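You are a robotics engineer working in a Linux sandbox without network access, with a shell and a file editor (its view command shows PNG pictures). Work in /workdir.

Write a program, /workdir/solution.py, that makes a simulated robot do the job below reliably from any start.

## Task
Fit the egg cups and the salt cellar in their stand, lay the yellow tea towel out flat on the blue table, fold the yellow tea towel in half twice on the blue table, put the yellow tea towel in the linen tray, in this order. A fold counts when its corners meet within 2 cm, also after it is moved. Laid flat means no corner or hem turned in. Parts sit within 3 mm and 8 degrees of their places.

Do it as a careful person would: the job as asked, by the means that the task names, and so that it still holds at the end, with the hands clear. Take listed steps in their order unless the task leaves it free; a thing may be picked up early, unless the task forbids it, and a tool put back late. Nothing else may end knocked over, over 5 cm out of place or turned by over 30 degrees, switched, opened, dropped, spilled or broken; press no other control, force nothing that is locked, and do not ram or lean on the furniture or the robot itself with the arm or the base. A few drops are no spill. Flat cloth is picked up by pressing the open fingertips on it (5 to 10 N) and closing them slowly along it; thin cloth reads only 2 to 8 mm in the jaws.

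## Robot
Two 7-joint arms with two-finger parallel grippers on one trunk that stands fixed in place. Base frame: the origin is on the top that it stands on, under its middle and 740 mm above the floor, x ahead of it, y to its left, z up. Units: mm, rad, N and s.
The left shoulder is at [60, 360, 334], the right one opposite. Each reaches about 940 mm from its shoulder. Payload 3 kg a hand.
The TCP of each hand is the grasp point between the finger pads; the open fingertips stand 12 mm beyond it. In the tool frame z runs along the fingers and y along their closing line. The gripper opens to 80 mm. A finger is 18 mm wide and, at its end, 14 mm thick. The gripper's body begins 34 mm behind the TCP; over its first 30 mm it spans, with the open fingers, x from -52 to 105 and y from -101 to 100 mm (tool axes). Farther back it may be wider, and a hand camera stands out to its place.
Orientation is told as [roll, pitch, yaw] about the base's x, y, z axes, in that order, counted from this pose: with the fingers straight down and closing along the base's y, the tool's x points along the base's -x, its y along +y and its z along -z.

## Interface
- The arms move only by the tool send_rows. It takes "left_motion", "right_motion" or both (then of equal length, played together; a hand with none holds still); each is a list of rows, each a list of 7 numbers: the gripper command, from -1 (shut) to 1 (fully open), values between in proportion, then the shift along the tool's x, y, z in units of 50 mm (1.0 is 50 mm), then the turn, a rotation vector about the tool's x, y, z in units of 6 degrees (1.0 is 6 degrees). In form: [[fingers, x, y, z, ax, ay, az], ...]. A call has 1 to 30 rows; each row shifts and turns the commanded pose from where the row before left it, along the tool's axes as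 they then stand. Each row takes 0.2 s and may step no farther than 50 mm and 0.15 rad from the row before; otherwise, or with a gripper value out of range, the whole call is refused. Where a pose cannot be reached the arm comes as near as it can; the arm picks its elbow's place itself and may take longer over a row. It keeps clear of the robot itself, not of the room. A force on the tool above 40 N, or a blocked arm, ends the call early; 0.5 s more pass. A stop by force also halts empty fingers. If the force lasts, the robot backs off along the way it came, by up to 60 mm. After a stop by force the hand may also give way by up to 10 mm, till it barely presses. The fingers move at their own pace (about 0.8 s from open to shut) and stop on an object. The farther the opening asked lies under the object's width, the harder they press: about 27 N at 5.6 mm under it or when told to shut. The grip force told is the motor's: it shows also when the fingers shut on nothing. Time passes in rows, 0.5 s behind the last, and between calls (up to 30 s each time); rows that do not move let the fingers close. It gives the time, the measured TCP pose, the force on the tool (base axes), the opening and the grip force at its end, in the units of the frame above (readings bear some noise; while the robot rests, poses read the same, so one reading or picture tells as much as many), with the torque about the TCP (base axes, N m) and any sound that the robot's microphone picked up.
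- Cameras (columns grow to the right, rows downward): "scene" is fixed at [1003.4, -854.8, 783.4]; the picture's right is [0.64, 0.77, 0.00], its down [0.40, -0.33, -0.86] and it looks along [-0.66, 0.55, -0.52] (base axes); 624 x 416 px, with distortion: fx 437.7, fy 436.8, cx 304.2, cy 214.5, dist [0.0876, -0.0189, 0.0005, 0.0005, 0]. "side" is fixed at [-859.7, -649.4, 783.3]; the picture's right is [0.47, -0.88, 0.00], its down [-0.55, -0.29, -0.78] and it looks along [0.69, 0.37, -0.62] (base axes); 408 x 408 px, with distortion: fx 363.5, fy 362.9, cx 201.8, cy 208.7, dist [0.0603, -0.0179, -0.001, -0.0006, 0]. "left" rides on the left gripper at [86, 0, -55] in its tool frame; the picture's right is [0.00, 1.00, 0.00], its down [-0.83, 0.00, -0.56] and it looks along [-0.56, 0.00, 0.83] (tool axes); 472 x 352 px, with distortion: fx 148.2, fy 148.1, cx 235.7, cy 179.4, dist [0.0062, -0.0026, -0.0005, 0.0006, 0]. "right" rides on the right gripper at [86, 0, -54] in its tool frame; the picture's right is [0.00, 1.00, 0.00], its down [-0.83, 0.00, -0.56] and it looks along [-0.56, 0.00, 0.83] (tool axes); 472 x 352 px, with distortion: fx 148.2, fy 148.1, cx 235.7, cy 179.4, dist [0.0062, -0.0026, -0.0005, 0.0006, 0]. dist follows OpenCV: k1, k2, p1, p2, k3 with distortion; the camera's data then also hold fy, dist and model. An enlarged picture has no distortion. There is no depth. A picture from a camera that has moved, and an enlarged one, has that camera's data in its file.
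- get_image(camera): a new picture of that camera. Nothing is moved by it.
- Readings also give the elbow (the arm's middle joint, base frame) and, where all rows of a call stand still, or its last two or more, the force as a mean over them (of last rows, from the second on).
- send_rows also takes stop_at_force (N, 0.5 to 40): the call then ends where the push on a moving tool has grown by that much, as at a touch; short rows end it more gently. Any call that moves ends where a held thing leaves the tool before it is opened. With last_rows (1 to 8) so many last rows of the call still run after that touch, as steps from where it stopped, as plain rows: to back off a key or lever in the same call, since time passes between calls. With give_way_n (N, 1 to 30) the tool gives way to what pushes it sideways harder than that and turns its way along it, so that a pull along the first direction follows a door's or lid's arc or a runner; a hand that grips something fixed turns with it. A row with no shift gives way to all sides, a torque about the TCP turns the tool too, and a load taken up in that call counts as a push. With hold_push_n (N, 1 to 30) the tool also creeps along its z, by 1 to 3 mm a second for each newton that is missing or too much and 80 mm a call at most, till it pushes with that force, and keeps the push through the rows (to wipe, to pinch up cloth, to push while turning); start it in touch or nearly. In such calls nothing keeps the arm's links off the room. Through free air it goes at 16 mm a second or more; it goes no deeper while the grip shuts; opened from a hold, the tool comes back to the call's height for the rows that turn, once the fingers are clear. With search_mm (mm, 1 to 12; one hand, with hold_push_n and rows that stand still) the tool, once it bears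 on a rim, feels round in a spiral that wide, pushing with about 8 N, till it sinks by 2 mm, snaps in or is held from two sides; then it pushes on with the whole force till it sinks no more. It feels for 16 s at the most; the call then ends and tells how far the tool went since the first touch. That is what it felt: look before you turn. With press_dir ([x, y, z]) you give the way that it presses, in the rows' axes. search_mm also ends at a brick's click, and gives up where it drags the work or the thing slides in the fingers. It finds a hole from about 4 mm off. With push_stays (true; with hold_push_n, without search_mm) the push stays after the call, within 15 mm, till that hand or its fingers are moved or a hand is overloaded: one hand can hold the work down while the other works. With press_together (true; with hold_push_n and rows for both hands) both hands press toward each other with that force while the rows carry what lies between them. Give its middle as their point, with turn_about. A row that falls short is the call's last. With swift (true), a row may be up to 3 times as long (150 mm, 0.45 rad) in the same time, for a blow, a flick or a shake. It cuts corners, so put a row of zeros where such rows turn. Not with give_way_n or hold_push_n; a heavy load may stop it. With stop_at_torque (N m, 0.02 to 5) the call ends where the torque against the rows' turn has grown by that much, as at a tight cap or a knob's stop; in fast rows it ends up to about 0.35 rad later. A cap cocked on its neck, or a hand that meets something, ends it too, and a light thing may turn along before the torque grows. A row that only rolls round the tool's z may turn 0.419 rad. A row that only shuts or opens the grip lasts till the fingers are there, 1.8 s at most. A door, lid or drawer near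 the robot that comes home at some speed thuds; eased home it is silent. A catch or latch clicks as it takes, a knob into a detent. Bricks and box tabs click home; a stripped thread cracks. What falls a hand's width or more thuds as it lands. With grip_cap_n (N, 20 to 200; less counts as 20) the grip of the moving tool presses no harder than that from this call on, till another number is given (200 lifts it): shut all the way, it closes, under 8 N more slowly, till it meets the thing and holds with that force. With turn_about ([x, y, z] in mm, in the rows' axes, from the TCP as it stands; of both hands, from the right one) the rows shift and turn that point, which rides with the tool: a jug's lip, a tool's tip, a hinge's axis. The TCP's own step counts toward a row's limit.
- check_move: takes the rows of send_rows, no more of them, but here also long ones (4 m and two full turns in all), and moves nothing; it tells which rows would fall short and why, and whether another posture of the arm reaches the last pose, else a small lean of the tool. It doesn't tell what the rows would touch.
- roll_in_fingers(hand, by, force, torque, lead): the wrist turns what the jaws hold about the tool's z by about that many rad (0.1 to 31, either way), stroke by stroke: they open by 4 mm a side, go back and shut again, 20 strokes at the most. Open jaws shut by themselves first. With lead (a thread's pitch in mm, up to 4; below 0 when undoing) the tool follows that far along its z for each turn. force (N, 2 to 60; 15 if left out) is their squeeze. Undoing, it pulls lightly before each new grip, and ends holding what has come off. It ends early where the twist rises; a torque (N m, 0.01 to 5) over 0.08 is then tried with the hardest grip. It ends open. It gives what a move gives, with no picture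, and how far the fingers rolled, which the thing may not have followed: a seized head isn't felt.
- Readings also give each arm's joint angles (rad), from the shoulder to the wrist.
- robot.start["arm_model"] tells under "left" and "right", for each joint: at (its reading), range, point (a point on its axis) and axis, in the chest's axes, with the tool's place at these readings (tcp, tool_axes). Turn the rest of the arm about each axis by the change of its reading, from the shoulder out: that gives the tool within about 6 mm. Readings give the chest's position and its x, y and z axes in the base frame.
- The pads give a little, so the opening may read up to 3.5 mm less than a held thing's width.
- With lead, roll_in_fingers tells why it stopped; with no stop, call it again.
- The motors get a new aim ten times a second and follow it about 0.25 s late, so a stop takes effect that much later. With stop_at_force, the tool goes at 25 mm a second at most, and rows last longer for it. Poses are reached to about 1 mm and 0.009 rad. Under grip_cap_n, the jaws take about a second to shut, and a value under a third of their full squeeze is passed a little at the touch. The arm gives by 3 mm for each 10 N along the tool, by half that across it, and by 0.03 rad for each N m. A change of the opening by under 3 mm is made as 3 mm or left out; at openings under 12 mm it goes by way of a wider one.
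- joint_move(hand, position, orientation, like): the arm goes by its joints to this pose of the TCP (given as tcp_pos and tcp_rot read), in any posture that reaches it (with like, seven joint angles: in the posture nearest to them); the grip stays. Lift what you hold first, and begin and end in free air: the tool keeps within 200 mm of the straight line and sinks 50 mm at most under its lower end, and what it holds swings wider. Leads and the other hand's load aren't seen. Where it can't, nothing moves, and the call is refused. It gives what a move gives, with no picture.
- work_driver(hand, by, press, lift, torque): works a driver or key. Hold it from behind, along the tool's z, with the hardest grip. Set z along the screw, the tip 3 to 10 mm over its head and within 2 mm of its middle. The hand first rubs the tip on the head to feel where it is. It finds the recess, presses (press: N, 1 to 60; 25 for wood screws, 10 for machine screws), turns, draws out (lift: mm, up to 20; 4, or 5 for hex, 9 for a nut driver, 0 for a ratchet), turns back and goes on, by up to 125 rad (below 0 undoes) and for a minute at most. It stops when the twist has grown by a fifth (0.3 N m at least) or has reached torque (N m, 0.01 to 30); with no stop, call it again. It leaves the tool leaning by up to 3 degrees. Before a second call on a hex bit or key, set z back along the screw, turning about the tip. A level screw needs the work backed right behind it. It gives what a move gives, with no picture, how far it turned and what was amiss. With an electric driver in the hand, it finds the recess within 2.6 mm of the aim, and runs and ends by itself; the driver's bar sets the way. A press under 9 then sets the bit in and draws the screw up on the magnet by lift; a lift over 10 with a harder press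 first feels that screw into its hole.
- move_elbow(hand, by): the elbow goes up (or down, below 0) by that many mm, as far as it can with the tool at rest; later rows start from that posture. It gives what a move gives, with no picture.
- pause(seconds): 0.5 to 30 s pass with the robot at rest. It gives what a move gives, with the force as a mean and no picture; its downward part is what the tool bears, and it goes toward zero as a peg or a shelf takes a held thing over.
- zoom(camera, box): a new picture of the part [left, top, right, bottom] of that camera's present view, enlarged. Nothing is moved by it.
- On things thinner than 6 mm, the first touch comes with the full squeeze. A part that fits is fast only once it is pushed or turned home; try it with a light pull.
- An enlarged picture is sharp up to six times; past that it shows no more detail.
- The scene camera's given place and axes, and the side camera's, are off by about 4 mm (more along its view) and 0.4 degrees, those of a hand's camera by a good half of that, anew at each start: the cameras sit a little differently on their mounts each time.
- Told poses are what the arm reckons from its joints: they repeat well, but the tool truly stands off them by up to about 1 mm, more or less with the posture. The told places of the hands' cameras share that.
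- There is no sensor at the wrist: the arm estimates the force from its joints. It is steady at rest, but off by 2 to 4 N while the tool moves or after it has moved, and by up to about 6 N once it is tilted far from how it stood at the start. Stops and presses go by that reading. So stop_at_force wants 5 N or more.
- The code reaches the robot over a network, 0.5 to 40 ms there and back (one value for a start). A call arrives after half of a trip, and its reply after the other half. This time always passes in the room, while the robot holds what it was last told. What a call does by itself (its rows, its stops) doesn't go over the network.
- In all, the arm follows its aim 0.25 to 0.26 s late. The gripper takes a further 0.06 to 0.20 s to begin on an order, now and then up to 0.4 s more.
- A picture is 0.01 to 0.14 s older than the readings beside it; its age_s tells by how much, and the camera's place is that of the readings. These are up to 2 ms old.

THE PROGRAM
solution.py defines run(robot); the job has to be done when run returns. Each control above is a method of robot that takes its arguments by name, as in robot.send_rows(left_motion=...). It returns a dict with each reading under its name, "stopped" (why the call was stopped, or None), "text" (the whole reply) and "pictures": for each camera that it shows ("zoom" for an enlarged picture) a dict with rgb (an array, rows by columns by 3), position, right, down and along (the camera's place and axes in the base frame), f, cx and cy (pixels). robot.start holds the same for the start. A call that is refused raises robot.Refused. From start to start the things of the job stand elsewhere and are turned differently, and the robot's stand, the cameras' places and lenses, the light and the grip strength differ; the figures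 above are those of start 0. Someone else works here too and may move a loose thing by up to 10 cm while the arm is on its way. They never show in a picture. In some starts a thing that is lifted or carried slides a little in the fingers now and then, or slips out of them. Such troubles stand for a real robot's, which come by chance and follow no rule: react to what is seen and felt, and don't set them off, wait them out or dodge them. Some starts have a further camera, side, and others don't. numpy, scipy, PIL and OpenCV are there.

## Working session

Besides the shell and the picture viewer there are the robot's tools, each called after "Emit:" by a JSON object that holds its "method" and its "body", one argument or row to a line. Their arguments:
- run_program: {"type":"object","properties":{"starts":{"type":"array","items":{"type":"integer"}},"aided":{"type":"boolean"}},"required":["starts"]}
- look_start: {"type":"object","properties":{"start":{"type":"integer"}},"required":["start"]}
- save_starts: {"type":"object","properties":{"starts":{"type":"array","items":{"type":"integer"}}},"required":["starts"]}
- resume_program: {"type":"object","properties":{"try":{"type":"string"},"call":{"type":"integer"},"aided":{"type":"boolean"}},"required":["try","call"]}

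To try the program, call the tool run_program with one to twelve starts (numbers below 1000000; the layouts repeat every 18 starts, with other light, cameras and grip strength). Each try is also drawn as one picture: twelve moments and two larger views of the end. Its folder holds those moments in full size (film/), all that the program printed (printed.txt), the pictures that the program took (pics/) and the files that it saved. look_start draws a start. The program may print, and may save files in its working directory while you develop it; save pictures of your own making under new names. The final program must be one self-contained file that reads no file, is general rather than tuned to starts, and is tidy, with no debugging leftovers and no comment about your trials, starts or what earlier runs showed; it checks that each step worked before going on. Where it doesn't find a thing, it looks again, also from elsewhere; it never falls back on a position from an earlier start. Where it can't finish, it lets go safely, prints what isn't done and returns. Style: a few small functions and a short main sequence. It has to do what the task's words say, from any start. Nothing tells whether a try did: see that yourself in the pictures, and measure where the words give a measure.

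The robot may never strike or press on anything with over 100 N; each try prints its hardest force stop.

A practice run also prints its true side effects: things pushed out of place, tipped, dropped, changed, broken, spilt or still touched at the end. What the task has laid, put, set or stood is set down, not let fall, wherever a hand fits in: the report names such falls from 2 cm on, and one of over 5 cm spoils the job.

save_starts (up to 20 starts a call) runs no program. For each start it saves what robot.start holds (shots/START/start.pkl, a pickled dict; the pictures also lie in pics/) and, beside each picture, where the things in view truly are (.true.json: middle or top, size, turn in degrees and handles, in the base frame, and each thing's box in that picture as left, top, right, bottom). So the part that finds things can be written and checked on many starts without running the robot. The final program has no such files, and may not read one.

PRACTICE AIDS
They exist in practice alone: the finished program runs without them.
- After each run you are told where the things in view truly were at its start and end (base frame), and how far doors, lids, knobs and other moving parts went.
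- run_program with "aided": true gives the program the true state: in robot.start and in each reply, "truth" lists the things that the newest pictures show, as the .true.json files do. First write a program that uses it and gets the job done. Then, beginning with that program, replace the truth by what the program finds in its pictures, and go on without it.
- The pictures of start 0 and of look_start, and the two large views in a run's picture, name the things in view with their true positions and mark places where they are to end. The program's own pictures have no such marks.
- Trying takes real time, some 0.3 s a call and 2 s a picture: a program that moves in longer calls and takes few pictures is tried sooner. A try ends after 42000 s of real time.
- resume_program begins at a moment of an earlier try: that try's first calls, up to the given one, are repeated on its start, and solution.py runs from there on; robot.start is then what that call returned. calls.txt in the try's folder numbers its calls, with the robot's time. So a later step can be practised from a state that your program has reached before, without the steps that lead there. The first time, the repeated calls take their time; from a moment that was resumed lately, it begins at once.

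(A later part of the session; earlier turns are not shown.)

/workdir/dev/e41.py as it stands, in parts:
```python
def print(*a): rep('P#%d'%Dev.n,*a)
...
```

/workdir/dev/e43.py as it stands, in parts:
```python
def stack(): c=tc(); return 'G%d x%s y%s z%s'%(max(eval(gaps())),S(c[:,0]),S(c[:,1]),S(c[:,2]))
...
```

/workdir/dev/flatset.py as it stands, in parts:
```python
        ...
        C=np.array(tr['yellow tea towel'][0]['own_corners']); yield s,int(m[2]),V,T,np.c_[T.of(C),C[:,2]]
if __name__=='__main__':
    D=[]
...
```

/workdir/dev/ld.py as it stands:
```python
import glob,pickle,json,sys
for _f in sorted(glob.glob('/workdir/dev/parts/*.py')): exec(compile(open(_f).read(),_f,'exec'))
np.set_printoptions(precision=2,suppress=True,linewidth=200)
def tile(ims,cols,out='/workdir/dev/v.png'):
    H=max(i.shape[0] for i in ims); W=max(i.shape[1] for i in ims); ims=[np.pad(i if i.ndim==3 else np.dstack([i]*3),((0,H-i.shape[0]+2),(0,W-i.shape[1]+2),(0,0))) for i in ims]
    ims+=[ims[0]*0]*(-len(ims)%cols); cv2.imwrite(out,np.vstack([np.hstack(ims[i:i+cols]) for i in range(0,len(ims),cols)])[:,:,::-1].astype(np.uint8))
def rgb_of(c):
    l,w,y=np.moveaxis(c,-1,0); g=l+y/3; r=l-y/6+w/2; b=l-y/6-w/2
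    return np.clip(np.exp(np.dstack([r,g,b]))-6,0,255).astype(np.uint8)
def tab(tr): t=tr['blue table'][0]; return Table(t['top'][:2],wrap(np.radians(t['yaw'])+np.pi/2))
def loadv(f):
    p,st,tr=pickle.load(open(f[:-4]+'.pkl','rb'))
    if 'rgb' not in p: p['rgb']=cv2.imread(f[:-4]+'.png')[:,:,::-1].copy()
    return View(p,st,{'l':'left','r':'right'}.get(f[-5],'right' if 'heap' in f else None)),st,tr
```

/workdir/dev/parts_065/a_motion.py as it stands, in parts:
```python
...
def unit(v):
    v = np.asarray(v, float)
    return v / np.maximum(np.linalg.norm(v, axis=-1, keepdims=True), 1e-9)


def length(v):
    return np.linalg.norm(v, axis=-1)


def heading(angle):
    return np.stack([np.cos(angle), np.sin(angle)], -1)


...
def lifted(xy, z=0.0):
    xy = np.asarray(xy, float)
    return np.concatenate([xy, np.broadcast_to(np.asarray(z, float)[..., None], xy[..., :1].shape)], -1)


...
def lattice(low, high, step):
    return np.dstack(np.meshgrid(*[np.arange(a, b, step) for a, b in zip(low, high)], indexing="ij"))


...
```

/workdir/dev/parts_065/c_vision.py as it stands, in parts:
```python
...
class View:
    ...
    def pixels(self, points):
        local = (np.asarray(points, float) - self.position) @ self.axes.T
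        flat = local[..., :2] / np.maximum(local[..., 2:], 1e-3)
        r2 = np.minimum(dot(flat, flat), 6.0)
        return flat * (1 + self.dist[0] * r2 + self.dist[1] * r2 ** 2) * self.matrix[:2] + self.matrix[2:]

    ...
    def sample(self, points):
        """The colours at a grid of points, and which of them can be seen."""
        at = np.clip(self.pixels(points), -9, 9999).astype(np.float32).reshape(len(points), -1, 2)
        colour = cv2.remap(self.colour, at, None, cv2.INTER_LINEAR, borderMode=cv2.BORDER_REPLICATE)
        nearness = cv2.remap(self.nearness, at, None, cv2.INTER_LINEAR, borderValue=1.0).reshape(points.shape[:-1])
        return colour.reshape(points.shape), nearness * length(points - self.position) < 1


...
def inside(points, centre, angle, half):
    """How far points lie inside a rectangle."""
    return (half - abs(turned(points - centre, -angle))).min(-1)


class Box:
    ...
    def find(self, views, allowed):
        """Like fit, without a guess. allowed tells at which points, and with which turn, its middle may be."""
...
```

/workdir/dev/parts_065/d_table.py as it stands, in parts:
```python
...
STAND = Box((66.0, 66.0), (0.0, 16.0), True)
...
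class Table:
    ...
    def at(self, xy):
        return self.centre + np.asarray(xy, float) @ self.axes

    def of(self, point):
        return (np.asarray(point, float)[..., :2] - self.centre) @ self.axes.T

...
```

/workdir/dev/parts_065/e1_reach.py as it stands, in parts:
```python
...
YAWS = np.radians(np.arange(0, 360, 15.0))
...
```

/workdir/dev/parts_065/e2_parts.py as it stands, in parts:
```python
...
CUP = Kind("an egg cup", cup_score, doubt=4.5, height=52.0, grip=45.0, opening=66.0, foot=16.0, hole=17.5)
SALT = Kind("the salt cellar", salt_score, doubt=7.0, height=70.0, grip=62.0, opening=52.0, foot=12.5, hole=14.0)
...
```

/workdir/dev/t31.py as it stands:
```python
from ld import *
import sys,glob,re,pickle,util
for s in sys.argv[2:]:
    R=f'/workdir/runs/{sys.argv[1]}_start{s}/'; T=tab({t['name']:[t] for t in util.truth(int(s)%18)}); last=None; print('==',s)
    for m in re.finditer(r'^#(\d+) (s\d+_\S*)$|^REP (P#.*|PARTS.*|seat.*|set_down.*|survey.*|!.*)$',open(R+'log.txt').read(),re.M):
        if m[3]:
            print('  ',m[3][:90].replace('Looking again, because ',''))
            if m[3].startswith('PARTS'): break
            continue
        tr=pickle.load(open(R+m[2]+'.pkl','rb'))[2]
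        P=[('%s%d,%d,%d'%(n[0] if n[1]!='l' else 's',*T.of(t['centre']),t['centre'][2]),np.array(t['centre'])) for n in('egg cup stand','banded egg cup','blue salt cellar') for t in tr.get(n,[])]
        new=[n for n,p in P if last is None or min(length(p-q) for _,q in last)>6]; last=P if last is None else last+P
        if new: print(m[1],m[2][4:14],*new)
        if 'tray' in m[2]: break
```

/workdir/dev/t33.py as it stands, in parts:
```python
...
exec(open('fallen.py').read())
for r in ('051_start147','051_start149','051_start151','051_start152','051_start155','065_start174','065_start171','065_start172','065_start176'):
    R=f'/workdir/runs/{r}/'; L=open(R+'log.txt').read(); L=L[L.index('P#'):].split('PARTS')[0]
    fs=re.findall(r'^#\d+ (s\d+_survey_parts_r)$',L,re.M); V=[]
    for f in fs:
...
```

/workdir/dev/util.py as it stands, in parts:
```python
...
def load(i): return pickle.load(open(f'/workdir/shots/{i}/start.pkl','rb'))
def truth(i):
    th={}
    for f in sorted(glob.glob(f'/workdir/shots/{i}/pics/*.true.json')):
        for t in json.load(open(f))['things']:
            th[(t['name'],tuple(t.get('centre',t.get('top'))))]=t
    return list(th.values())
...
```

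```bash
cd /workdir/dev; python3 t31.py 051 147 149 151 152 155 | cut -c1-220 | head -70; python3 -c "
import util,json
for t in util.truth(5):
    if 'cup' in t['name'] or 'salt' in t['name']: print(t)
" | cut -c1-400
```

```text
== 147
3 survey_par e265,-398,8 b57,-354,26 b305,-156,26 b77,-470,26 b-107,-219,26 s261,-56,35
   survey #3 t9 True stand [-1,-4] seated 0 loose c2 c1 c2 c1 s3
17 refit_stan e282,-300,8
   P#17 the stand is no longer where it was
   survey #20 t45 True stand [1,-3] seated 0 loose c2 c2 c2 c2 s3
32 refit_stan b256,-347,114
35 seat_part_ b251,-348,53
40 refit_stan b252,-347,34
   seat #41 l p0.0 1 off 1 z34
53 refit_stan b329,-329,114
56 seat_part_ b330,-330,53
73 refit_stan b330,-331,34
   seat #74 l p0.2 2 off 1 z34
88 refit_stan b233,-265,114
91 seat_part_ b236,-267,52
96 refit_stan b236,-268,34
   seat #97 l p0.4 3 off 2 z34
109 refit_stan b312,-254,114
112 seat_part_ b314,-252,52
117 refit_stan b313,-253,34
   seat #118 l p0.2 4 off 1 z34
   P#126 the part is not in the fingers
129 survey_par s190,-47,14
   survey #131 t183 True stand [1,-3] seated 4 loose s290
   P#140 the part is not in the fingers
   survey #145 t219 True stand [1,-3] seated 4 loose s289
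   P#153 the part is not in the fingers
   survey #159 t255 True stand [1,-2] seated 4 loose s21
   P#167 the part is not in the fingers
   survey #173 t292 True stand [1,-3] seated 4 loose s21
   P#181 the part is not in the fingers
   survey #194 t342 True stand [1,-2] seated 4 loose s21
   P#202 the part is not in the fingers
   survey #212 t396 True stand [3,0] seated 4 loose s21
   P#212 The job is not done: not all the parts sit in their stand
== 149
3 survey_par e265,-342,8 b-31,-490,26 b121,-362,26 b205,-204,26 b4,-401,26 s-74,-122,35
   survey #3 t10 True stand [3,-2] seated 0 loose c2 c2 c1 c3 s1
17 refit_stan e273,-325,8
28 refit_stan b226,-358,114
31 seat_part_ b226,-357,52
36 refit_stan b226,-358,34
   seat #37 l p0.2 1 off 1 z34
   P#47 the part is not in the fingers
50 survey_par b79,-383,19
   survey #64 t108 True stand [2,-2] seated 1 loose c4 c3 c43 s1
   P#68 an egg cup is no longer where it was
   survey #85 t185 True stand [1,-2] seated 1 loose c4 c3 c43 s1
   P#89 an egg cup is no longer where it was
   survey #106 t265 True stand [1,-2] seated 1 loose c4 c3 c43 s1
   P#110 an egg cup is no longer where it was
   survey #126 t341 True stand [1,-1] seated 1 loose c4 c3 c43 s1
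   P#132 an egg cup is no longer where it was
   survey #148 t420 True stand [1,-2] seated 1 loose c4 c3 c43 s1
   P#154 an egg cup is no longer where it was
   survey #171 t501 True stand [1,-2] seated 1 loose c4 c3 c43 s1
   P#175 an egg cup is no longer where it was
   survey #192 t578 True stand [1,-1] seated 1 loose c4 c3 c43 s1
   P#192 The job is not done: not all the parts sit in their stand
== 151
3 survey_par e235,-309,8 b-12,-420,26 b77,-301,26 b193,-126,26 b92,-392,26 s265,-90,35
   survey #3 t10 True stand [-2,-2] seated 0 loose c1 c0 c1 c1 s1
29 refit_stan b236,-359,114
32 seat_part_ b238,-358,52
37 refit_stan b238,-358,34
   seat #38 l p0.2 1 off 1 z34
49 refit_stan b181,-304,114
52 seat_part_ b178,-301,52
57 refit_stan b178,-303,34
{'name': 'egg cup stand', 'centre': [236.0, -296.0, 8.0], 'size': [132.0, 132.0, 16.0], 'yaw': -54.0, 'tilt': 0, 'foot_top_z': [0.0, 16.0], 'box': [96, 246, 140, 289]}
{'name': 'banded egg cup', 'centre': [-79.0, -190.0, 26.0], 'size': [46.0, 43.0, 52.0], 'yaw': 78.0, 'tilt': 0, 'foot_top_z': [0.0, 52.0], 'box': [96, 180, 109, 193]}
{'name': 'banded egg cup', 'centre': [120.0, -208.0, 26.0], 'size': [46.0, 43.0, 52.0], 'yaw': -65.0, 'tilt': 0, 'foot_top_z': [0.0, 52.0], 'box': [116, 223, 129, 235]}
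{'name': 'banded egg cup', 'centre': [291.0, -156.0, 26.0], 'size': [46.0, 43.0, 52.0], 'yaw': 69.0, 'tilt': 0, 'foot_top_z': [0.0, 52.0], 'box': [150, 253, 162, 265]}
{'name': 'banded egg cup', 'centre': [9.0, -153.0, 26.0], 'size': [46.0, 43.0, 52.0], 'yaw': 153.0, 'tilt': 0, 'foot_top_z': [0.0, 52.0], 'box': [114, 193, 127, 205]}
{'name': 'blue salt cellar', 'centre': [151.0, 100.0, 35.0], 'size': [29.0, 29.0, 70.0], 'yaw': -172.0, 'tilt': 0, 'foot_top_z': [0.0, 70.0], 'box': [190, 191, 196, 201]}
```

```bash
cd /workdir/dev; cat > t34.py <<'E'
from ld import *
import re
ims=[]
for r in ('051_start147','051_start149','051_start151','051_start152','051_start155','065_start174'):
    R=f'/workdir/runs/{r}/'; L=open(R+'log.txt').read(); L=L[L.index('P#'):].split('PARTS')[0]
    fs=re.findall(r'^#\d+ (s\d+_survey_parts_r)$',L,re.M)[::-1]; V=[]
    for f in fs:
        v,st,tr=loadv(R+f+'.png')
        if all(length(v.position-w.position)>60 for w in V): V.append(v); TR=tr
        if len(V)==4: break
    P=[t for n in('banded egg cup','blue salt cellar') for t in TR[n] if t['tilt']>30]; print(r,[(t['centre'],t['tilt'],t['yaw']) for t in P])
    for v in (V*4)[:4]:
        c=v.pixels(np.array(P[0]['centre'])); s=v.matrix[0]/length(v.position-P[0]['centre'])
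        im=cv2.getRectSubPix(rgb_of(v.colour),(int(130*s),int(100*s)),tuple(map(float,c))); ims.append(cv2.resize(im,(260,200),interpolation=cv2.INTER_CUBIC)); print('  px/mm %.2f'%s,end='')
    print()
tile(ims,4)
E
python3 t34.py
```

```text
051_start147 [([391.0, 37.0, 14.0], 95, 43.0)]
  px/mm 0.40  px/mm 0.37  px/mm 0.51  px/mm 0.52
051_start149 [([75.0, -194.0, 19.0], 83, -86.0)]
  px/mm 0.37  px/mm 0.46  px/mm 0.42  px/mm 0.46
051_start151 [([372.0, -51.0, 19.0], 83, -54.0)]
  px/mm 0.43  px/mm 0.52  px/mm 0.51  px/mm 0.41
051_start152 [([404.0, -417.0, 24.0], 119, 55.0)]
  px/mm 0.46  px/mm 0.40  px/mm 0.53  px/mm 0.56
051_start155 [([464.0, -557.0, 32.0], 70, -14.0), ([388.0, -501.0, 26.0], 98, -112.0)]
  px/mm 0.52  px/mm 0.47  px/mm 0.56  px/mm 0.34
065_start174 [([171.0, 121.0, 19.0], 83, -103.0)]
  px/mm 0.50  px/mm 0.46  px/mm 0.33  px/mm 0.53
```

View /workdir/dev/v.png

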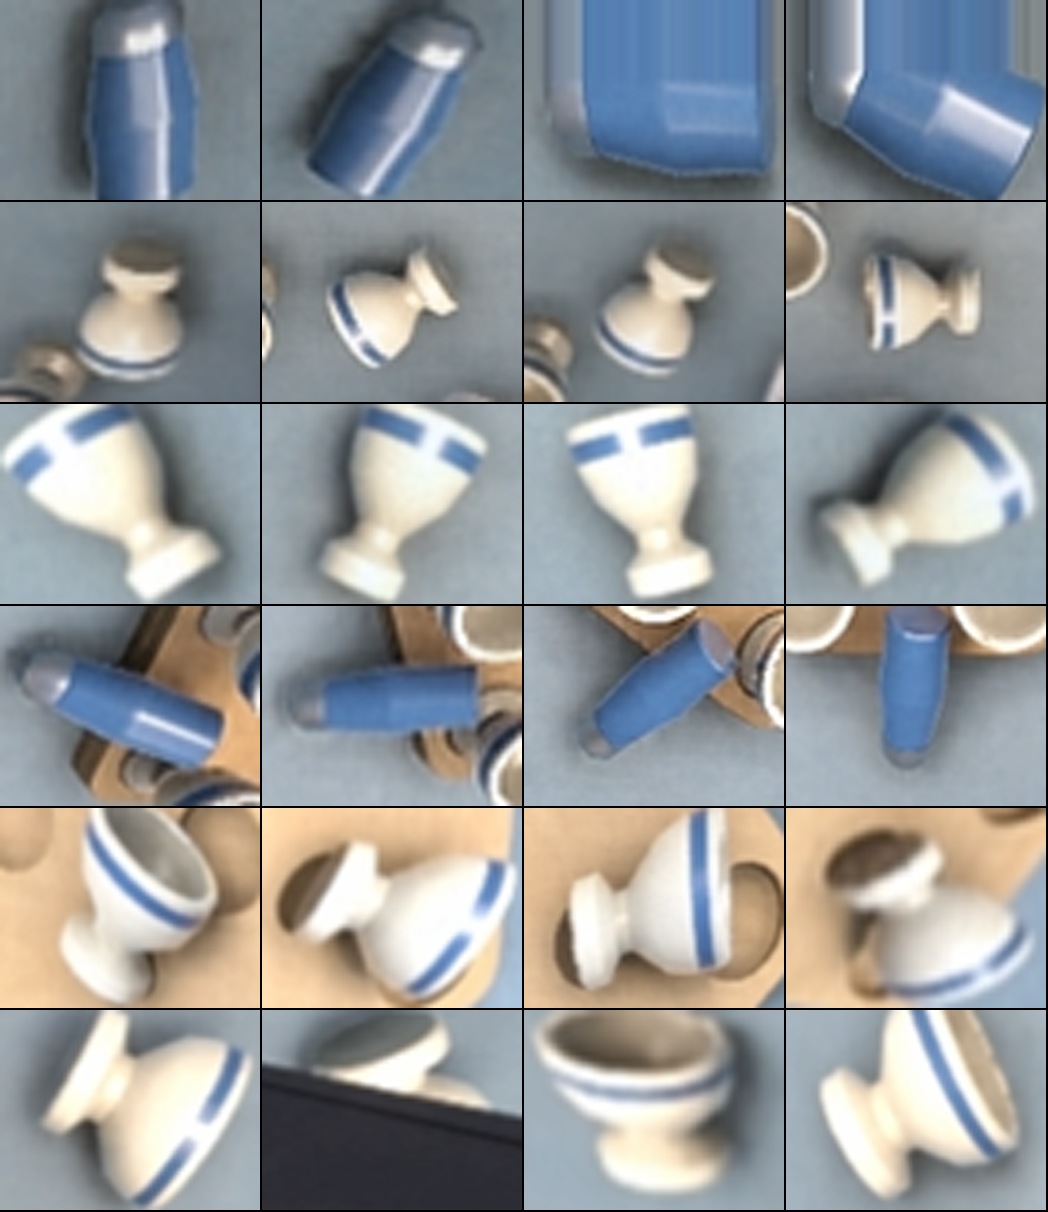

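```bash
cd /workdir/dev; cat > fallen.py <<'E'
def flanks(outline, out):
    """Points beside a part's outline, along it and to its two sides, that far out."""
    return np.array([(z, side * (radius + out), 0.0) for z, radius in outline for side in (-1, 1)])


def hoop(z, radius):
    """Points round the side of a part that faces the camera."""
    return np.insert(radius * heading(np.pi / 2 + np.array([-0.9, -0.45, 0.0, 0.45, 0.9])), 0, z, axis=1)


def lying_cup_score(colours):
    """A white shape of the cup's outline, with a blue band."""
    outline = ((3, 15.5), (25, 16), (31, 19), (37, 20.5))
    inner, outer = colours(flanks(outline, -4)), colours(flanks(outline, 4))
    edges = np.tanh(length((inner - outer)[..., :2] * [0.5, 1.0]) / 0.25) * (abs(inner[..., 1]) < 0.5)
    band = np.tanh((colours(hoop(37, 20.5)) - colours(hoop(44.5, 22)))[..., 1] / 0.35)
    return (edges.mean(-1) - edges.std(-1) / 2) * np.maximum(0, band.mean(-1))


def lying_salt_score(colours):
    """A blue barrel with a grey cap."""
    outline = ((4, 12.5), (18, 14), (32, 14.5), (52, 11.5))
    inner = colours(flanks(outline, -4))[..., 1]
    edges = np.tanh((colours(flanks(outline, 4))[..., 1] - inner) / 0.35)
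    cap = colours(hoop(63, 9))[..., 1].mean(-1)
    ends = np.stack([cap, colours(hoop(-5, 12))[..., 1].mean(-1)], -1) - inner.mean(-1, keepdims=True)
    capped = np.tanh(abs(cap - colours(flanks([(63, 10)], 6))[..., 1].mean(-1)) / 0.15)
    return np.maximum(0, edges.mean(-1) - edges.std(-1) / 2) * np.tanh(np.maximum(0, ends).mean(-1) / 0.3) * (0.8 + 0.2 * capped) * (inner.mean(-1) < -0.35)


def lying_scores(kind, view, poses):
    """How much a part seems to lie in poses (its middle, the heading from its foot to its top, the rise of that); NaN if unseen."""
    middle, rise = poses[..., :3], poses[..., 4]
    axis = lifted(heading(poses[..., 3]) * np.cos(rise)[..., None], np.sin(rise))
    side = unit(np.cross(axis, middle - view.position))
    frame = np.stack([axis, side, np.cross(axis, side)], -2)

    def colours(points):
        colour, seen = view.sample(middle[..., None, :] + (points - [kind.height / 2, 0, 0]) @ frame)
        return np.where(seen[..., None], colour, np.nan)

    return kind.lying_score(colours)


def find_lying(kind, views, grid, floor):
    poses = np.array([lifted(lifted(lifted(grid, floor + kind.lying[0]), turn), kind.lying[1]) for turn in YAWS])
    scores = np.array([[lying_scores(kind, view, layer) for layer in poses] for view in views])
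    seen = np.isfinite(scores).sum(0)
    scores = ndimage.maximum_filter(np.nan_to_num(scores), (1, 1, 3, 3)).sum(0) / np.maximum(seen, 2)
    found = []
    for _ in range(3):
        best = poses.reshape(-1, 5)[scores.argmax()]
        found.append((scores.max(), best))
        scores[:, length(grid - best[:2]) < 40] = 0
    return found
CUP.lying_score=lying_cup_score; SALT.lying_score=lying_salt_score; CUP.lying=(19.,.12); SALT.lying=(14.,-.08)
E
cat > t33.py <<'E'
from ld import *
import re,time,util
from multiprocessing import Pool
exec(open('fallen.py').read())
def one(r):
    R=f'/workdir/runs/{r}/'; L=open(R+'log.txt').read(); L=L[L.index('P#'):].split('PARTS')[0].split('>> slide_tray')[0]
    fs=re.findall(r'^#\d+ (s\d+_survey_parts_r)$',L,re.M)[::-1]; V=[]
    for f in fs:
        v,st,tr=loadv(R+f+'.png')
        if all(length(v.position-w.position)>60 for w in V): V.append(v); TR=tr
        if len(V)==3: break
    T=tab({t['name']:[t] for t in util.truth(int(r[-3:])%18)}); o='== %s %d\n'%(r,len(V))
    for kind,n in((CUP,'banded egg cup'),(SALT,'blue salt cellar')):
        t0=time.time(); g=T.at(lattice((-260,-615),(370,200),4.)); fl=16*(inside(g,np.array(TR['egg cup stand'][0]['centre'][:2]),np.radians(TR['egg cup stand'][0]['yaw']),STAND.half)>0)
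        o+='  '+n[-4:]
        for s,p in find_lying(kind,V,g,fl):
            t=min(TR[n],key=lambda t:length(np.array(t['centre'])-p[:3])); o+=' | %.2f e%d t%d'%(s,length(p[:3]-t['centre']),t['tilt'])+(' h%d'%np.degrees(p[3]) if t['tilt']>30 else '')
        o+='  %.1fs\n'%(time.time()-t0)
    return o
print(''.join(Pool(4).map(one,('051_start147','051_start149','051_start151','051_start152','051_start155','065_start174','065_start171','065_start172','065_start176'))))
E
nproc; python3 t33.py
```

```text
2
== 051_start147 3
   cup | 0.48 e15 t0 | 0.38 e12 t0 | 0.31 e31 t0  25.3s
  llar | 0.66 e1 t95 h135 | 0.21 e41 t95 h315 | 0.03 e38 t95 h135  14.8s
== 051_start149 3
   cup | 0.50 e7 t83 h180 | 0.41 e19 t0 | 0.38 e12 t0  23.5s
  llar | 0.27 e21 t0 | 0.06 e46 t0 | 0.00 e526 t0  25.4s
== 051_start151 3
   cup | 0.51 e5 t83 h45 | 0.38 e13 t0 | 0.37 e10 t0  21.6s
  llar | 0.00 e587 t0 | 0.00 e587 t0 | 0.00 e587 t0  21.9s
== 051_start152 3
   cup | 0.45 e9 t0 | 0.41 e24 t0 | 0.39 e34 t0  27.5s
  llar | 0.78 e18 t119 h315 | 0.22 e24 t119 h135 | 0.01 e38 t119 h239  28.6s
== 051_start155 3
   cup | 0.57 e7 t70 h270 | 0.43 e9 t98 h119 | 0.35 e23 t0  24.5s
  llar | 0.15 e21 t0 | 0.02 e47 t0 | 0.02 e44 t0  21.3s
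== 065_start174 3
   cup | 0.31 e16 t0 | 0.30 e3 t83 h345 | 0.26 e8 t0  19.9s
  llar | 0.00 e619 t0 | 0.00 e619 t0 | 0.00 e619 t0  19.1s
== 065_start171 3
   cup | 0.39 e22 t0 | 0.39 e24 t0 | 0.33 e22 t0  20.2s
  llar | 0.01 e137 t0 | 0.00 e133 t0 | 0.00 e171 t0  21.1s
== 065_start172 3
   cup | 0.38 e12 t0 | 0.36 e9 t0 | 0.27 e9 t0  16.6s
  llar | 0.24 e22 t0 | 0.09 e37 t0 | 0.01 e44 t0  21.3s
== 065_start176 2
   cup | 0.42 e15 t0 | 0.40 e12 t0 | 0.36 e12 t0  8.0s
  llar | 0.00 e720 t0 | 0.00 e720 t0 | 0.00 e720 t0  6.8s
```

```bash
cd /workdir/dev; cat > t35.py <<'E'
from ld import *
import re,time,util
from multiprocessing import Pool
exec(open('fallen.py').read())
def views(r,n=3):
    R=f'/workdir/runs/{r}/'; L=open(R+'log.txt').read(); L=L[L.index('P#'):].split('PARTS')[0].split('>> slide_tray')[0]
    fs=re.findall(r'^#\d+ (s\d+_survey_parts_r)$',L,re.M)[::-1]; V=[]
    for f in fs:
        v,st,tr=loadv(R+f+'.png')
        if all(length(v.position-w.position)>60 for w in V): V.append(v); TR=tr
        if len(V)==n: break
    return V,TR,tab({t['name']:[t] for t in util.truth(int(r[-3:])%18)})
def one(r):
    V,TR,T=views(r); o='== %s %d\n'%(r,len(V))
    for kind,n in((CUP,'banded egg cup'),(SALT,'blue salt cellar')):
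        g=T.at(lattice((-260,-615),(370,200),2.)); fl=8.*(inside(g,np.array(TR['egg cup stand'][0]['centre'][:2]),np.radians(TR['egg cup stand'][0]['yaw']),STAND.half)>0)[...,None]
        Sc=[kind.score(v,g,fl) for v in V]; got=[]
        for s,xy in sorted([f for v in V for f in kind.find(v,g,fl)],key=lambda f:-f[0]):
            if all(length(xy-q)>35 for q in got):
                got.append(xy); t=min(TR[n],key=lambda t:length(np.array(t['centre'])[:2]-xy))
                o+='  %s e%d t%d %s\n'%(n[-4:],length(xy-t['centre'][:2]),t['tilt'],np.array([s[length(g-xy)<10].max() for s in Sc]))
    return o
if __name__=='__main__': print(''.join(Pool(2).map(one,('051_start147','051_start149','051_start151','051_start152','051_start155','065_start174','065_start171','065_start172','065_start176'))))
E
python3 t35.py
```

```text
== 051_start147 3
   cup e1 t0 [ 0.66 -0.    0.98]
   cup e1 t0 [ 0.89 -0.    0.97]
   cup e2 t0 [0.92 0.   0.97]
   cup e2 t0 [ 0.93 -0.    0.92]
  llar e220 t95 [ 0.72  0.59 -0.05]
  llar e302 t95 [ 0.68  0.   -0.03]
  llar e21 t95 [ 0.46  0.66 -0.  ]
  llar e52 t95 [ 0.02  0.56 -0.01]
== 051_start149 3
   cup e3 t0 [0.93 0.89 0.93]
   cup e1 t0 [-0.    0.92  0.67]
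   cup e1 t0 [-0.    0.82 -0.  ]
  llar e2 t0 [0.93 0.86 0.93]
== 051_start151 3
   cup e0 t0 [0.91 0.83 0.89]
   cup e1 t0 [0.84 0.77 0.76]
   cup e2 t0 [0.8  0.75 0.81]
  llar e2 t0 [0.65 0.53 0.56]
  llar e64 t0 [-0.13  0.52  0.31]
  llar e257 t0 [0.2  0.34 0.49]
== 051_start152 3
   cup e8 t0 [0.97 0.84 0.02]
   cup e9 t0 [0.95 0.78 0.06]
   cup e10 t0 [0.95 0.8  0.16]
   cup e10 t0 [0.92 0.85 0.21]
  llar e17 t119 [0.69 0.97 0.93]
  llar e21 t119 [ 0.93  0.64 -0.03]
  llar e54 t119 [ 0.87  0.68 -0.53]
  llar e122 t119 [ 0.83 -0.57 -0.53]
  llar e125 t119 [0.78 0.57 0.4 ]
== 051_start155 3
   cup e1 t0 [0.89 0.87 0.9 ]
   cup e0 t0 [0.9  0.87 0.86]
  llar e1 t0 [0.94 0.51 0.92]
  llar e345 t0 [0.08 0.47 0.91]
== 065_start174 3
   cup e4 t0 [-0.   -0.    0.92]
   cup e4 t0 [ 0.59 -0.    0.9 ]
   cup e3 t0 [ 0.61 -0.    0.71]
  llar e3 t0 [0.61 0.   0.66]
  llar e66 t0 [ 0.54 -0.   -0.09]
  llar e62 t0 [ 0.5  -0.   -0.61]
== 065_start171 3
   cup e0 t0 [ 0.64 -0.    0.9 ]
   cup e1 t0 [-0.   -0.    0.87]
   cup e2 t0 [ 0.66 -0.    0.78]
  llar e2 t0 [0.72 0.   0.73]
  llar e64 t0 [ 0.58 -0.   -0.12]
  llar e65 t0 [ 0.48 -0.   -0.1 ]
== 065_start172 3
   cup e6 t0 [ 0.78  0.94 -0.  ]
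   cup e0 t0 [ 0.92 -0.    0.76]
   cup e4 t0 [0.79 0.71 0.91]
   cup e8 t0 [ 0.77 -0.   -0.  ]
  llar e6 t0 [0.94 0.89 0.7 ]
== 065_start176 2
   cup e1 t0 [0.98 0.95]
   cup e2 t0 [0.92 0.97]
   cup e1 t0 [0.96 0.94]
   cup e2 t0 [0.94 0.87]
  llar e345 t0 [ 0.58 -0.47]
```

```bash
cd /workdir/dev; cat > t36.py <<'E'
from t35 import *
def fit(kind,V,g):
    scale=np.array([4,4,4,.2,.2])
    f=lambda v:-np.nanmean([lying_scores(kind,w,(v*scale)[None])[0] for w in V]+[0])
    b=optimize.minimize(f,g/scale,method='Nelder-Mead',options={'initial_simplex':g/scale+np.eye(6,5),'xatol':.1,'fatol':.003})
    return -b.fun*(len(V)+1)/len(V),b.x*scale
def one(r):
    V,TR,T=views(r); o='== %s\n'%r
    for kind,n in((CUP,'banded egg cup'),(SALT,'blue salt cellar')):
        for t in TR[n]:
            if t['tilt']<30: continue
            c=np.array(t['centre']); g=lattice(c[:2]-41,c[:2]+41,4.); fl=16*(inside(g,np.array(TR['egg cup stand'][0]['centre'][:2]),np.radians(TR['egg cup stand'][0]['yaw']),STAND.half)>0)
            s,p=find_lying(kind,V,g,fl)[0]
            for flip in (0,1):
              for dz in (0,10):
                q=p.copy(); q[2]+=dz; q[3]+=np.pi*flip; s2,q=fit(kind,V,q); o+='  %s %.2f->%.2f flip%d err %s h%d rise %d true %d\n'%(n[-4:],s,s2,flip,(q[:3]-c).round(),np.degrees(q[3])%360,np.degrees(q[4]),90-t['tilt'])
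    return o
print(''.join(Pool(2).map(one,('051_start147','051_start149','051_start151','051_start152','051_start155','065_start174'))))
E
python3 t36.py
```

```text
== 051_start147
  llar 0.67->0.63 flip0 err [ 3. -0.  2.] h136 rise 0 true -5
  llar 0.67->0.64 flip0 err [ 6. -2.  2.] h140 rise 3 true -5
  llar 0.67->0.57 flip1 err [ 13. -10.   2.] h314 rise 4 true -5
  llar 0.67->0.57 flip1 err [ 14. -10.   2.] h313 rise 4 true -5
== 051_start149
   cup 0.49->0.55 flip0 err [-1. -3.  1.] h176 rise 15 true 7
   cup 0.49->0.53 flip0 err [ 2. -2.  4.] h178 rise 10 true 7
   cup 0.49->0.07 flip1 err [-4. -3.  4.] h1 rise -8 true 7
   cup 0.49->0.06 flip1 err [ 2. -3. 11.] h358 rise -4 true 7
== 051_start151
   cup 0.57->0.65 flip0 err [-1.  0.  2.] h41 rise 7 true 7
   cup 0.57->0.65 flip0 err [0. 1. 2.] h41 rise 9 true 7
   cup 0.57->0.06 flip1 err [-3.  1.  0.] h226 rise 15 true 7
   cup 0.57->0.07 flip1 err [-1. -0.  4.] h223 rise 13 true 7
== 051_start152
  llar 0.80->0.65 flip0 err [ 12. -12.  -6.] h320 rise 7 true -29
  llar 0.80->0.71 flip0 err [ 14. -10.   1.] h316 rise -3 true -29
  llar 0.80->0.31 flip1 err [  9. -12.  -5.] h139 rise 0 true -29
  llar 0.80->0.31 flip1 err [ 8. -9.  1.] h138 rise 6 true -29
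== 051_start155
   cup 0.53->0.78 flip0 err [-0. -0.  3.] h268 rise 22 true 20
   cup 0.53->0.78 flip0 err [-1. -1.  2.] h268 rise 24 true 20
   cup 0.53->0.09 flip1 err [-1.  2.  3.] h102 rise -12 true 20
   cup 0.53->0.07 flip1 err [-5.  7. 13.] h92 rise -3 true 20
   cup 0.46->0.68 flip0 err [-3.  4. -1.] h113 rise 1 true -8
   cup 0.46->0.75 flip0 err [-1.  1.  3.] h115 rise -9 true -8
   cup 0.46->0.10 flip1 err [ 0. -3. -9.] h301 rise 10 true -8
   cup 0.46->0.16 flip1 err [ 1.  8. 11.] h235 rise 10 true -8
== 065_start174
   cup 0.35->0.41 flip0 err [ 1.  3. -1.] h349 rise 4 true 7
   cup 0.35->0.37 flip0 err [1. 2. 1.] h352 rise 11 true 7
   cup 0.35->0.13 flip1 err [ 3.  0. -0.] h166 rise 4 true 7
   cup 0.35->0.13 flip1 err [ 3. -3.  8.] h165 rise -2 true 7
```

```bash
cd /workdir/dev; python3 - <<'E'
import re
s=open('fallen.py').read()
a=s.index('def lying_salt_score'); b=s.index('def lying_scores')
s=s[:a]+'''def lying_salt_score(colours):
    """A blue barrel that ends in a grey dome."""
    outline = ((4, 12.5), (18, 14), (32, 14.5), (52, 11.5))
    inner = colours(flanks(outline, -3.5))[..., 1]
    sides = np.tanh((colours(flanks(outline, 3.5))[..., 1] - inner) / 0.35)
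    under, foot = (colours([(z, 0, -12), (z, 0, 12)])[..., 1].max(-1) for z in (-3, 3))
    ends = np.tanh((under - foot) / 0.3) + np.tanh((colours(hoop(61, 11)) - colours(hoop(53, 11.5)))[..., 1].mean(-1) / 0.3)
    round_cap = heading(np.linspace(-1.2, 1.2, 7))
    cap = np.subtract(*[colours(lifted(round_cap * radius + [59, 0])) for radius in (8, 14)])
    cap = np.tanh(length(cap[..., :2] * [0.5, 1.0]) / 0.15)
    return np.maximum(0, sides.mean(-1) - sides.std(-1) / 2) * (0.2 + 0.2 * ends + 0.4 * (cap.mean(-1) - cap.std(-1) / 2)) * (inner.mean(-1) < -0.35)


'''+s[b:]
s=s.replace('(points - [kind','(np.array(points) - [kind')
open('fallen.py','w').write(s)
E
cat > t36.py <<'E'
from t35 import *
def fit(kind,V,g):
    scale=np.array([4,4,4,.2,.2])
    f=lambda v:-np.nanmean([lying_scores(kind,w,(v*scale)[None])[0] for w in V]+[0])
    b=optimize.minimize(f,g/scale,method='Nelder-Mead',options={'initial_simplex':g/scale+np.eye(6,5),'xatol':.1,'fatol':.003})
    return -b.fun*(len(V)+1)/len(V),b.x*scale
def one(r):
    V,TR,T=views(r); o='== %s\n'%r
    for kind,n in((SALT,'blue salt cellar'),):
        for t in TR[n]:
            c=np.array(t['centre']); g=lattice(c[:2]-41,c[:2]+41,4.); fl=16*(inside(g,np.array(TR['egg cup stand'][0]['centre'][:2]),np.radians(TR['egg cup stand'][0]['yaw']),STAND.half)>0)
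            s,p=find_lying(kind,V,g,fl)[0]
            for flip in (0,1):
              for dz,dr in ((0,0),(8,-.45),(8,.45)):
                q=p.copy(); q[2]+=dz; q[4]+=dr; q[:2]-=13*flip*heading(q[3]); q[3]+=np.pi*flip; s2,q=fit(kind,V,q)
                if t['tilt']>30 or s2>.3: o+='  %s %.2f->%.2f flip%d err %s h%d rise %d true %d\n'%(n[-4:],s,s2,flip,(q[:3]-c).round(),np.degrees(q[3])%360,np.degrees(q[4]),90-t['tilt'])
    return o
print(''.join(Pool(2).map(one,('051_start147','051_start149','051_start151','051_start152','051_start155','065_start172'))))
E
python3 t36.py
```

```text
== 051_start147
  llar 0.53->0.58 flip0 err [ 2. -0.  1.] h135 rise -1 true -5
  llar 0.53->0.57 flip0 err [ 2. -1.  2.] h133 rise -3 true -5
  llar 0.53->0.38 flip0 err [ 8. -5.  2.] h149 rise 13 true -5
  llar 0.53->0.37 flip1 err [ 21. -10.  -6.] h323 rise -18 true -5
  llar 0.53->0.44 flip1 err [ 10. -11.   5.] h330 rise -17 true -5
  llar 0.53->0.27 flip1 err [ 16. -11.   1.] h297 rise 21 true -5
== 051_start149
  llar 0.20->0.31 flip1 err [ -1.  -1. -21.] h313 rise 15 true 90
== 051_start151
== 051_start152
  llar 0.57->0.59 flip0 err [ 8. -9. -8.] h311 rise -12 true -29
  llar 0.57->0.60 flip0 err [ 8. -8. -7.] h311 rise -14 true -29
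  llar 0.57->0.60 flip0 err [11. -5.  2.] h321 rise 4 true -29
  llar 0.57->0.45 flip1 err [ -4.   0. -11.] h141 rise -2 true -29
  llar 0.57->0.57 flip1 err [-0. -3. -8.] h155 rise -32 true -29
  llar 0.57->0.50 flip1 err [-1.  2. -2.] h133 rise 15 true -29
== 051_start155
== 065_start172
```

```bash
cd /workdir/dev; python3 t31.py 065 178 171 172| cut -c1-200 | grep -v refit_stan | grep -v seat_part_ | head -70; python3 - <<'E'
from ld import *
import glob,pickle
R='/workdir/runs/065_start178/'
last=None
for f in sorted(glob.glob(R+'s*.pkl'),key=lambda f:int(f.split('/s')[-1].split('_')[0])):
    tr=pickle.load(open(f,'rb'))[2]; T=tab({t['name']:[t] for t in __import__('util').truth(178%18)})
    P=np.array(sorted([[*T.of(t['centre']).round(),t['centre'][2]] for n in('egg cup stand','banded egg cup','blue salt cellar') for t in tr.get(n,[])],key=lambda p:p[2]))
    if 'tray' in f or last is not None:
        if last is None or P.shape!=last.shape or abs(P[0]-last[0]).max()>2 or abs(P[:,2]-last[:,2]).max()>2: print(f[-28:],P.astype(int).tolist())
        last=P
E
```

```text
== 178
3 survey_par e251,-403,8 b101,-371,26 b201,-174,26 b213,-254,26 b73,-512,26 s23,-383,35
   survey #3 t7 True stand [2,-7] seated 0 loose c3 c4 c5 c7 s6
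   seat #37 r p0.4 1 off 2 z34
   seat #68 r p0.4 2 off 0 z34
   seat #100 r p0.4 3 off 1 z34
   seat #133 r p0.4 4 off 1 z34
   set_down #148 r [200,-50]
152 look_close s207,-49,35
   seat #168 r p0.2 5 off 0 z43
   survey #170 t183 True stand [2,-7] seated 5 loose
== 171
3 survey_par e284,-375,8 b-82,-473,26 b59,-476,26 b144,-359,26 b2,-269,26 s188,-180,35
   survey #3 t10 True stand [-4,-2] seated 0 loose c0 c2 c1 c1 s3
   seat #35 l p0.2 1 off 1 z34
   seat #57 l p0.4 2 off 2 z34
   set_down #72 l [200,-50]
76 look_close b197,-53,26
   seat #92 l p0.0 3 off 1 z34
   P#102 the part is not in the fingers
107 survey_par b-127,-428,26
   survey #120 t181 False stand [-3,-2] seated 3 loose s1
   seat #139 l p0.0 4 off 1 z43
   survey #155 t261 False stand [-3,-2] seated 4 loose
   survey #170 t311 False stand [-3,-1] seated 4 loose
   PARTS FAILED
== 172
3 survey_par e229,-413,8 b-42,-520,26 b113,-402,26 b299,-103,26 b127,-267,26 s206,-200,35
   survey #3 t10 True stand [-1,-1] seated 0 loose c1 c3 c0 c2 s2
   set_down #31 l [180,-40]
35 look_close b186,-38,26
   set_down #46 l [290,30]
   P#47 no arm can get at an egg cup
51 survey_par b296,30,26
   survey #56 t104 True stand [-1,-1] seated 0 loose c5 c0 c6 c9 s3
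   P#66 no arm can get at an egg cup
   survey #76 t163 True stand [-1,-2] seated 0 loose c3 c6 c0 c9 s3
   P#86 no arm can get at an egg cup
   survey #96 t225 True stand [-1,-2] seated 0 loose c3 c0 c6 c8 s3
   PARTS FAILED
_start178/s44_see_tray_l.pkl [[252, -403, 8], [198, -390, 34], [307, -418, 34], [266, -348, 34], [239, -458, 34], [252, -403, 43]]
start178/s143_see_tray_l.pkl [[244, -418, 8], [212, -438, 30], [243, -376, 32], [192, -397, 34], [296, -439, 34], [223, -472, 34]]
```

```bash
cd /workdir/runs; cat 067*/rep.txt 068*/rep.txt 069*/rep.txt | cut -c1-170 | tail -60
```

```text
VAR load=1
patch [[155,205],[372,201],[372,-158],[152,-156]]
p l1.7/31
left G358 x[396,399,404,401] y[-153,200,195,-158] z[-15,-17,-9,-6]
grips 21 1.7 4.3 G353 x[401,399,404,399] y[-147,200,195,-151] z[24,-17,-9,25]
top G268 x[395,398,405,393] y[19,209,204,20] z[169,-19,-11,170]
laid G53 x[398,405,409,400] y[190,213,210,190] z[34,-13,1,34] 4.3
open G57 x[405,400,406,408] y[192,215,210,192] z[31,-21,-13,30]
sv#35 A0.21
F2 G13 x[403,397,402,404] y[207,214,211,212] z[-12,-22,-17,-15] [182,210,180,204]
tray #50 [8,61,90]
grip 8.6 G33 x[416,401,416,416] y[196,194,200,204] z[5,-24,-4,-4]
hang G60 x[249,269,266,267] y[204,168,194,201] z[316,273,307,305]
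over G61 x[-62,-32,-53,-59] y[-56,-27,-35,-35] z[326,282,313,310]
laid G58 x[-48,-6,-46,-60] y[199,215,212,197] z[29,7,28,16]
LD G56 x[-54,-13,-57,-65] y[207,219,216,199] z[22,6,16,12]
EXC #3 KeyError('linen tray inside') ['resumed', 'true_tray']
VAR load=1,H=150
patch [[155,205],[372,201],[372,-158],[152,-156]]
p l1.3/30
left G357 x[397,398,404,401] y[-153,201,195,-156] z[-15,-17,-10,-6]
grips 23 1.3 4.0 G351 x[402,398,404,400] y[-143,201,195,-147] z[26,-17,-9,26]
top G276 x[401,398,404,398] y[20,211,207,21] z[180,-18,-10,182]
laid G60 x[401,398,407,402] y[184,214,211,186] z[34,-18,-7,34] 3.6
open G58 x[406,397,404,408] y[187,214,209,190] z[32,-19,-10,29]
sv#35 A0.21
F2 G14 x[402,395,399,400] y[204,214,210,210] z[-15,-20,-15,-14] [182,208,182,200]
tray #49 [6,66,90]
AT 49 [[161,195],[369,210],[375,28],[176,13]]
p l3.0/12
left G16 x[402,397,400,400] y[195,206,202,202] z[-5,-15,-9,-6]
grips 66 3.0 5.0 G15 x[411,407,407,405] y[194,205,202,202] z[-2,-11,-4,-2]
hang G43 x[442,419,431,440] y[-69,-86,-87,-63] z[129,97,109,106] 4.6
drawn G21 x[300,316,313,317] y[-74,-83,-83,-68] z[10,1,6,4]
laid G22 x[70,85,83,87] y[-73,-83,-82,-68] z[19,6,10,9]
LD G18 x[71,85,82,87] y[-73,-81,-81,-66] z[12,6,10,9]
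```

```bash
cd /workdir/dev; python3 - <<'E'
from ld import *
import glob,pickle
R='/workdir/runs/065_start178/'
F=sorted(glob.glob(R+'s*.pkl'),key=lambda f:int(f.split('/s')[-1].split('_')[0]))
for f in F[138:146]: print(f[-30:],end=' ')
E
grep -n 's14[0-3]_' ../runs/065_start178/log.txt; awk '/ s141_/{p=1} p{print} / s143_/{exit}' ../runs/065_start178/log.txt | cut -c1-260 | grep -v '^   C' | head -40
```

```text
_start178/s139_load_tray_l.pkl _start178/s140_load_tray_r.pkl _start178/s141_load_tray_l.pkl _start178/s142_load_tray_r.pkl 5_start178/s143_see_tray_l.pkl 5_start178/s144_see_tray_l.pkl 1556:#928 s140_load_tray_r
1593:#945 s141_load_tray_l
1594:#946 s142_load_tray_r
1613:#954 s143_see_tray_l
#945 s141_load_tray_l
#946 s142_load_tray_r
REP sv#946 A0.26 [246,179,249,191] m9
>> pinch_fold
#947 send_rows t 1374.5 l [217.5 161.8 129.0 -93.9 -0.2 0.1] F[-1,3,0] w23.8/0.0 q[0.62,0.15,0.06,2.49,-0.02,0.5,-0.95] e[163,281,634] r [194.4 -32.3 129.9 86.1 -0.0 -0.2] F[0,-1,2] w24.5/0.1 q[0.23,0.02,0.35,2.68,-0.02,0.45,-0.9] e[136,-313,648] 
>> pinch
#948 send_rows t 1375.7 l [217.7 161.7 98.5 -94.3 -0.1 0.0] F[0,1,0] w41.6/0.0 q[0.62,0.24,0.06,2.48,-0.03,0.42,-0.95] e[183,268,622] r [194.3 -33.4 99.9 86.1 -0.0 -0.2] F[0,1,2] w42.3/0.0 q[0.24,0.12,0.33,2.67,-0.12,0.36,-0.84] e[166,-307,638] 
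#949 send_rows t 1376.8 l [217.8 162.1 42.5 -94.2 5.0 -0.5] F[1,2,-1] w41.6/0.1 q[0.7,0.39,-0.04,2.5,-0.17,0.18,-0.81] e[212,235,595] r [194.3 -33.5 42.6 86.0 5.0 -0.5] F[1,1,2] w42.3/0.1 q[0.46,0.31,0.04,2.66,-0.54,0.12,-0.48] e[216,-279,609] 
#950 send_rows t 1378.3 l [218.1 162.3 16.9 -94.2 4.9 -0.5] F[0,3,0] w41.6/0.0 q[0.71,0.47,-0.05,2.48,-0.18,0.13,-0.79] e[227,221,578] r [194.9 -33.4 17.7 86.1 5.0 -0.3] F[0,0,2] w42.3/0.0 q[0.53,0.4,-0.05,2.62,-0.59,0.05,-0.43] e[234,-262,593] 
REP CAP
>> slide_tray
>> travel
#952 joint_mov t 1382.1 r [-29.6 -850.3 460.3 239.7 -0.2 -0.0] F[2,-1,1] w42.3/0.1 q[-1.03,0.14,-0.36,1.57,0.04,1.44,0.7] e[97,-478,636] 
>> see_tray
>> travel
#953 joint_mov t 1384.2 l [120.3 80.2 350.9 -90.4 0.3 -0.1] F[-1,2,0] w41.6/0.0 q[0.79,-0.26,0.14,2.31,0.04,1.09,-0.66] e[49,354,660] 
#954 s143_see_tray_l
```

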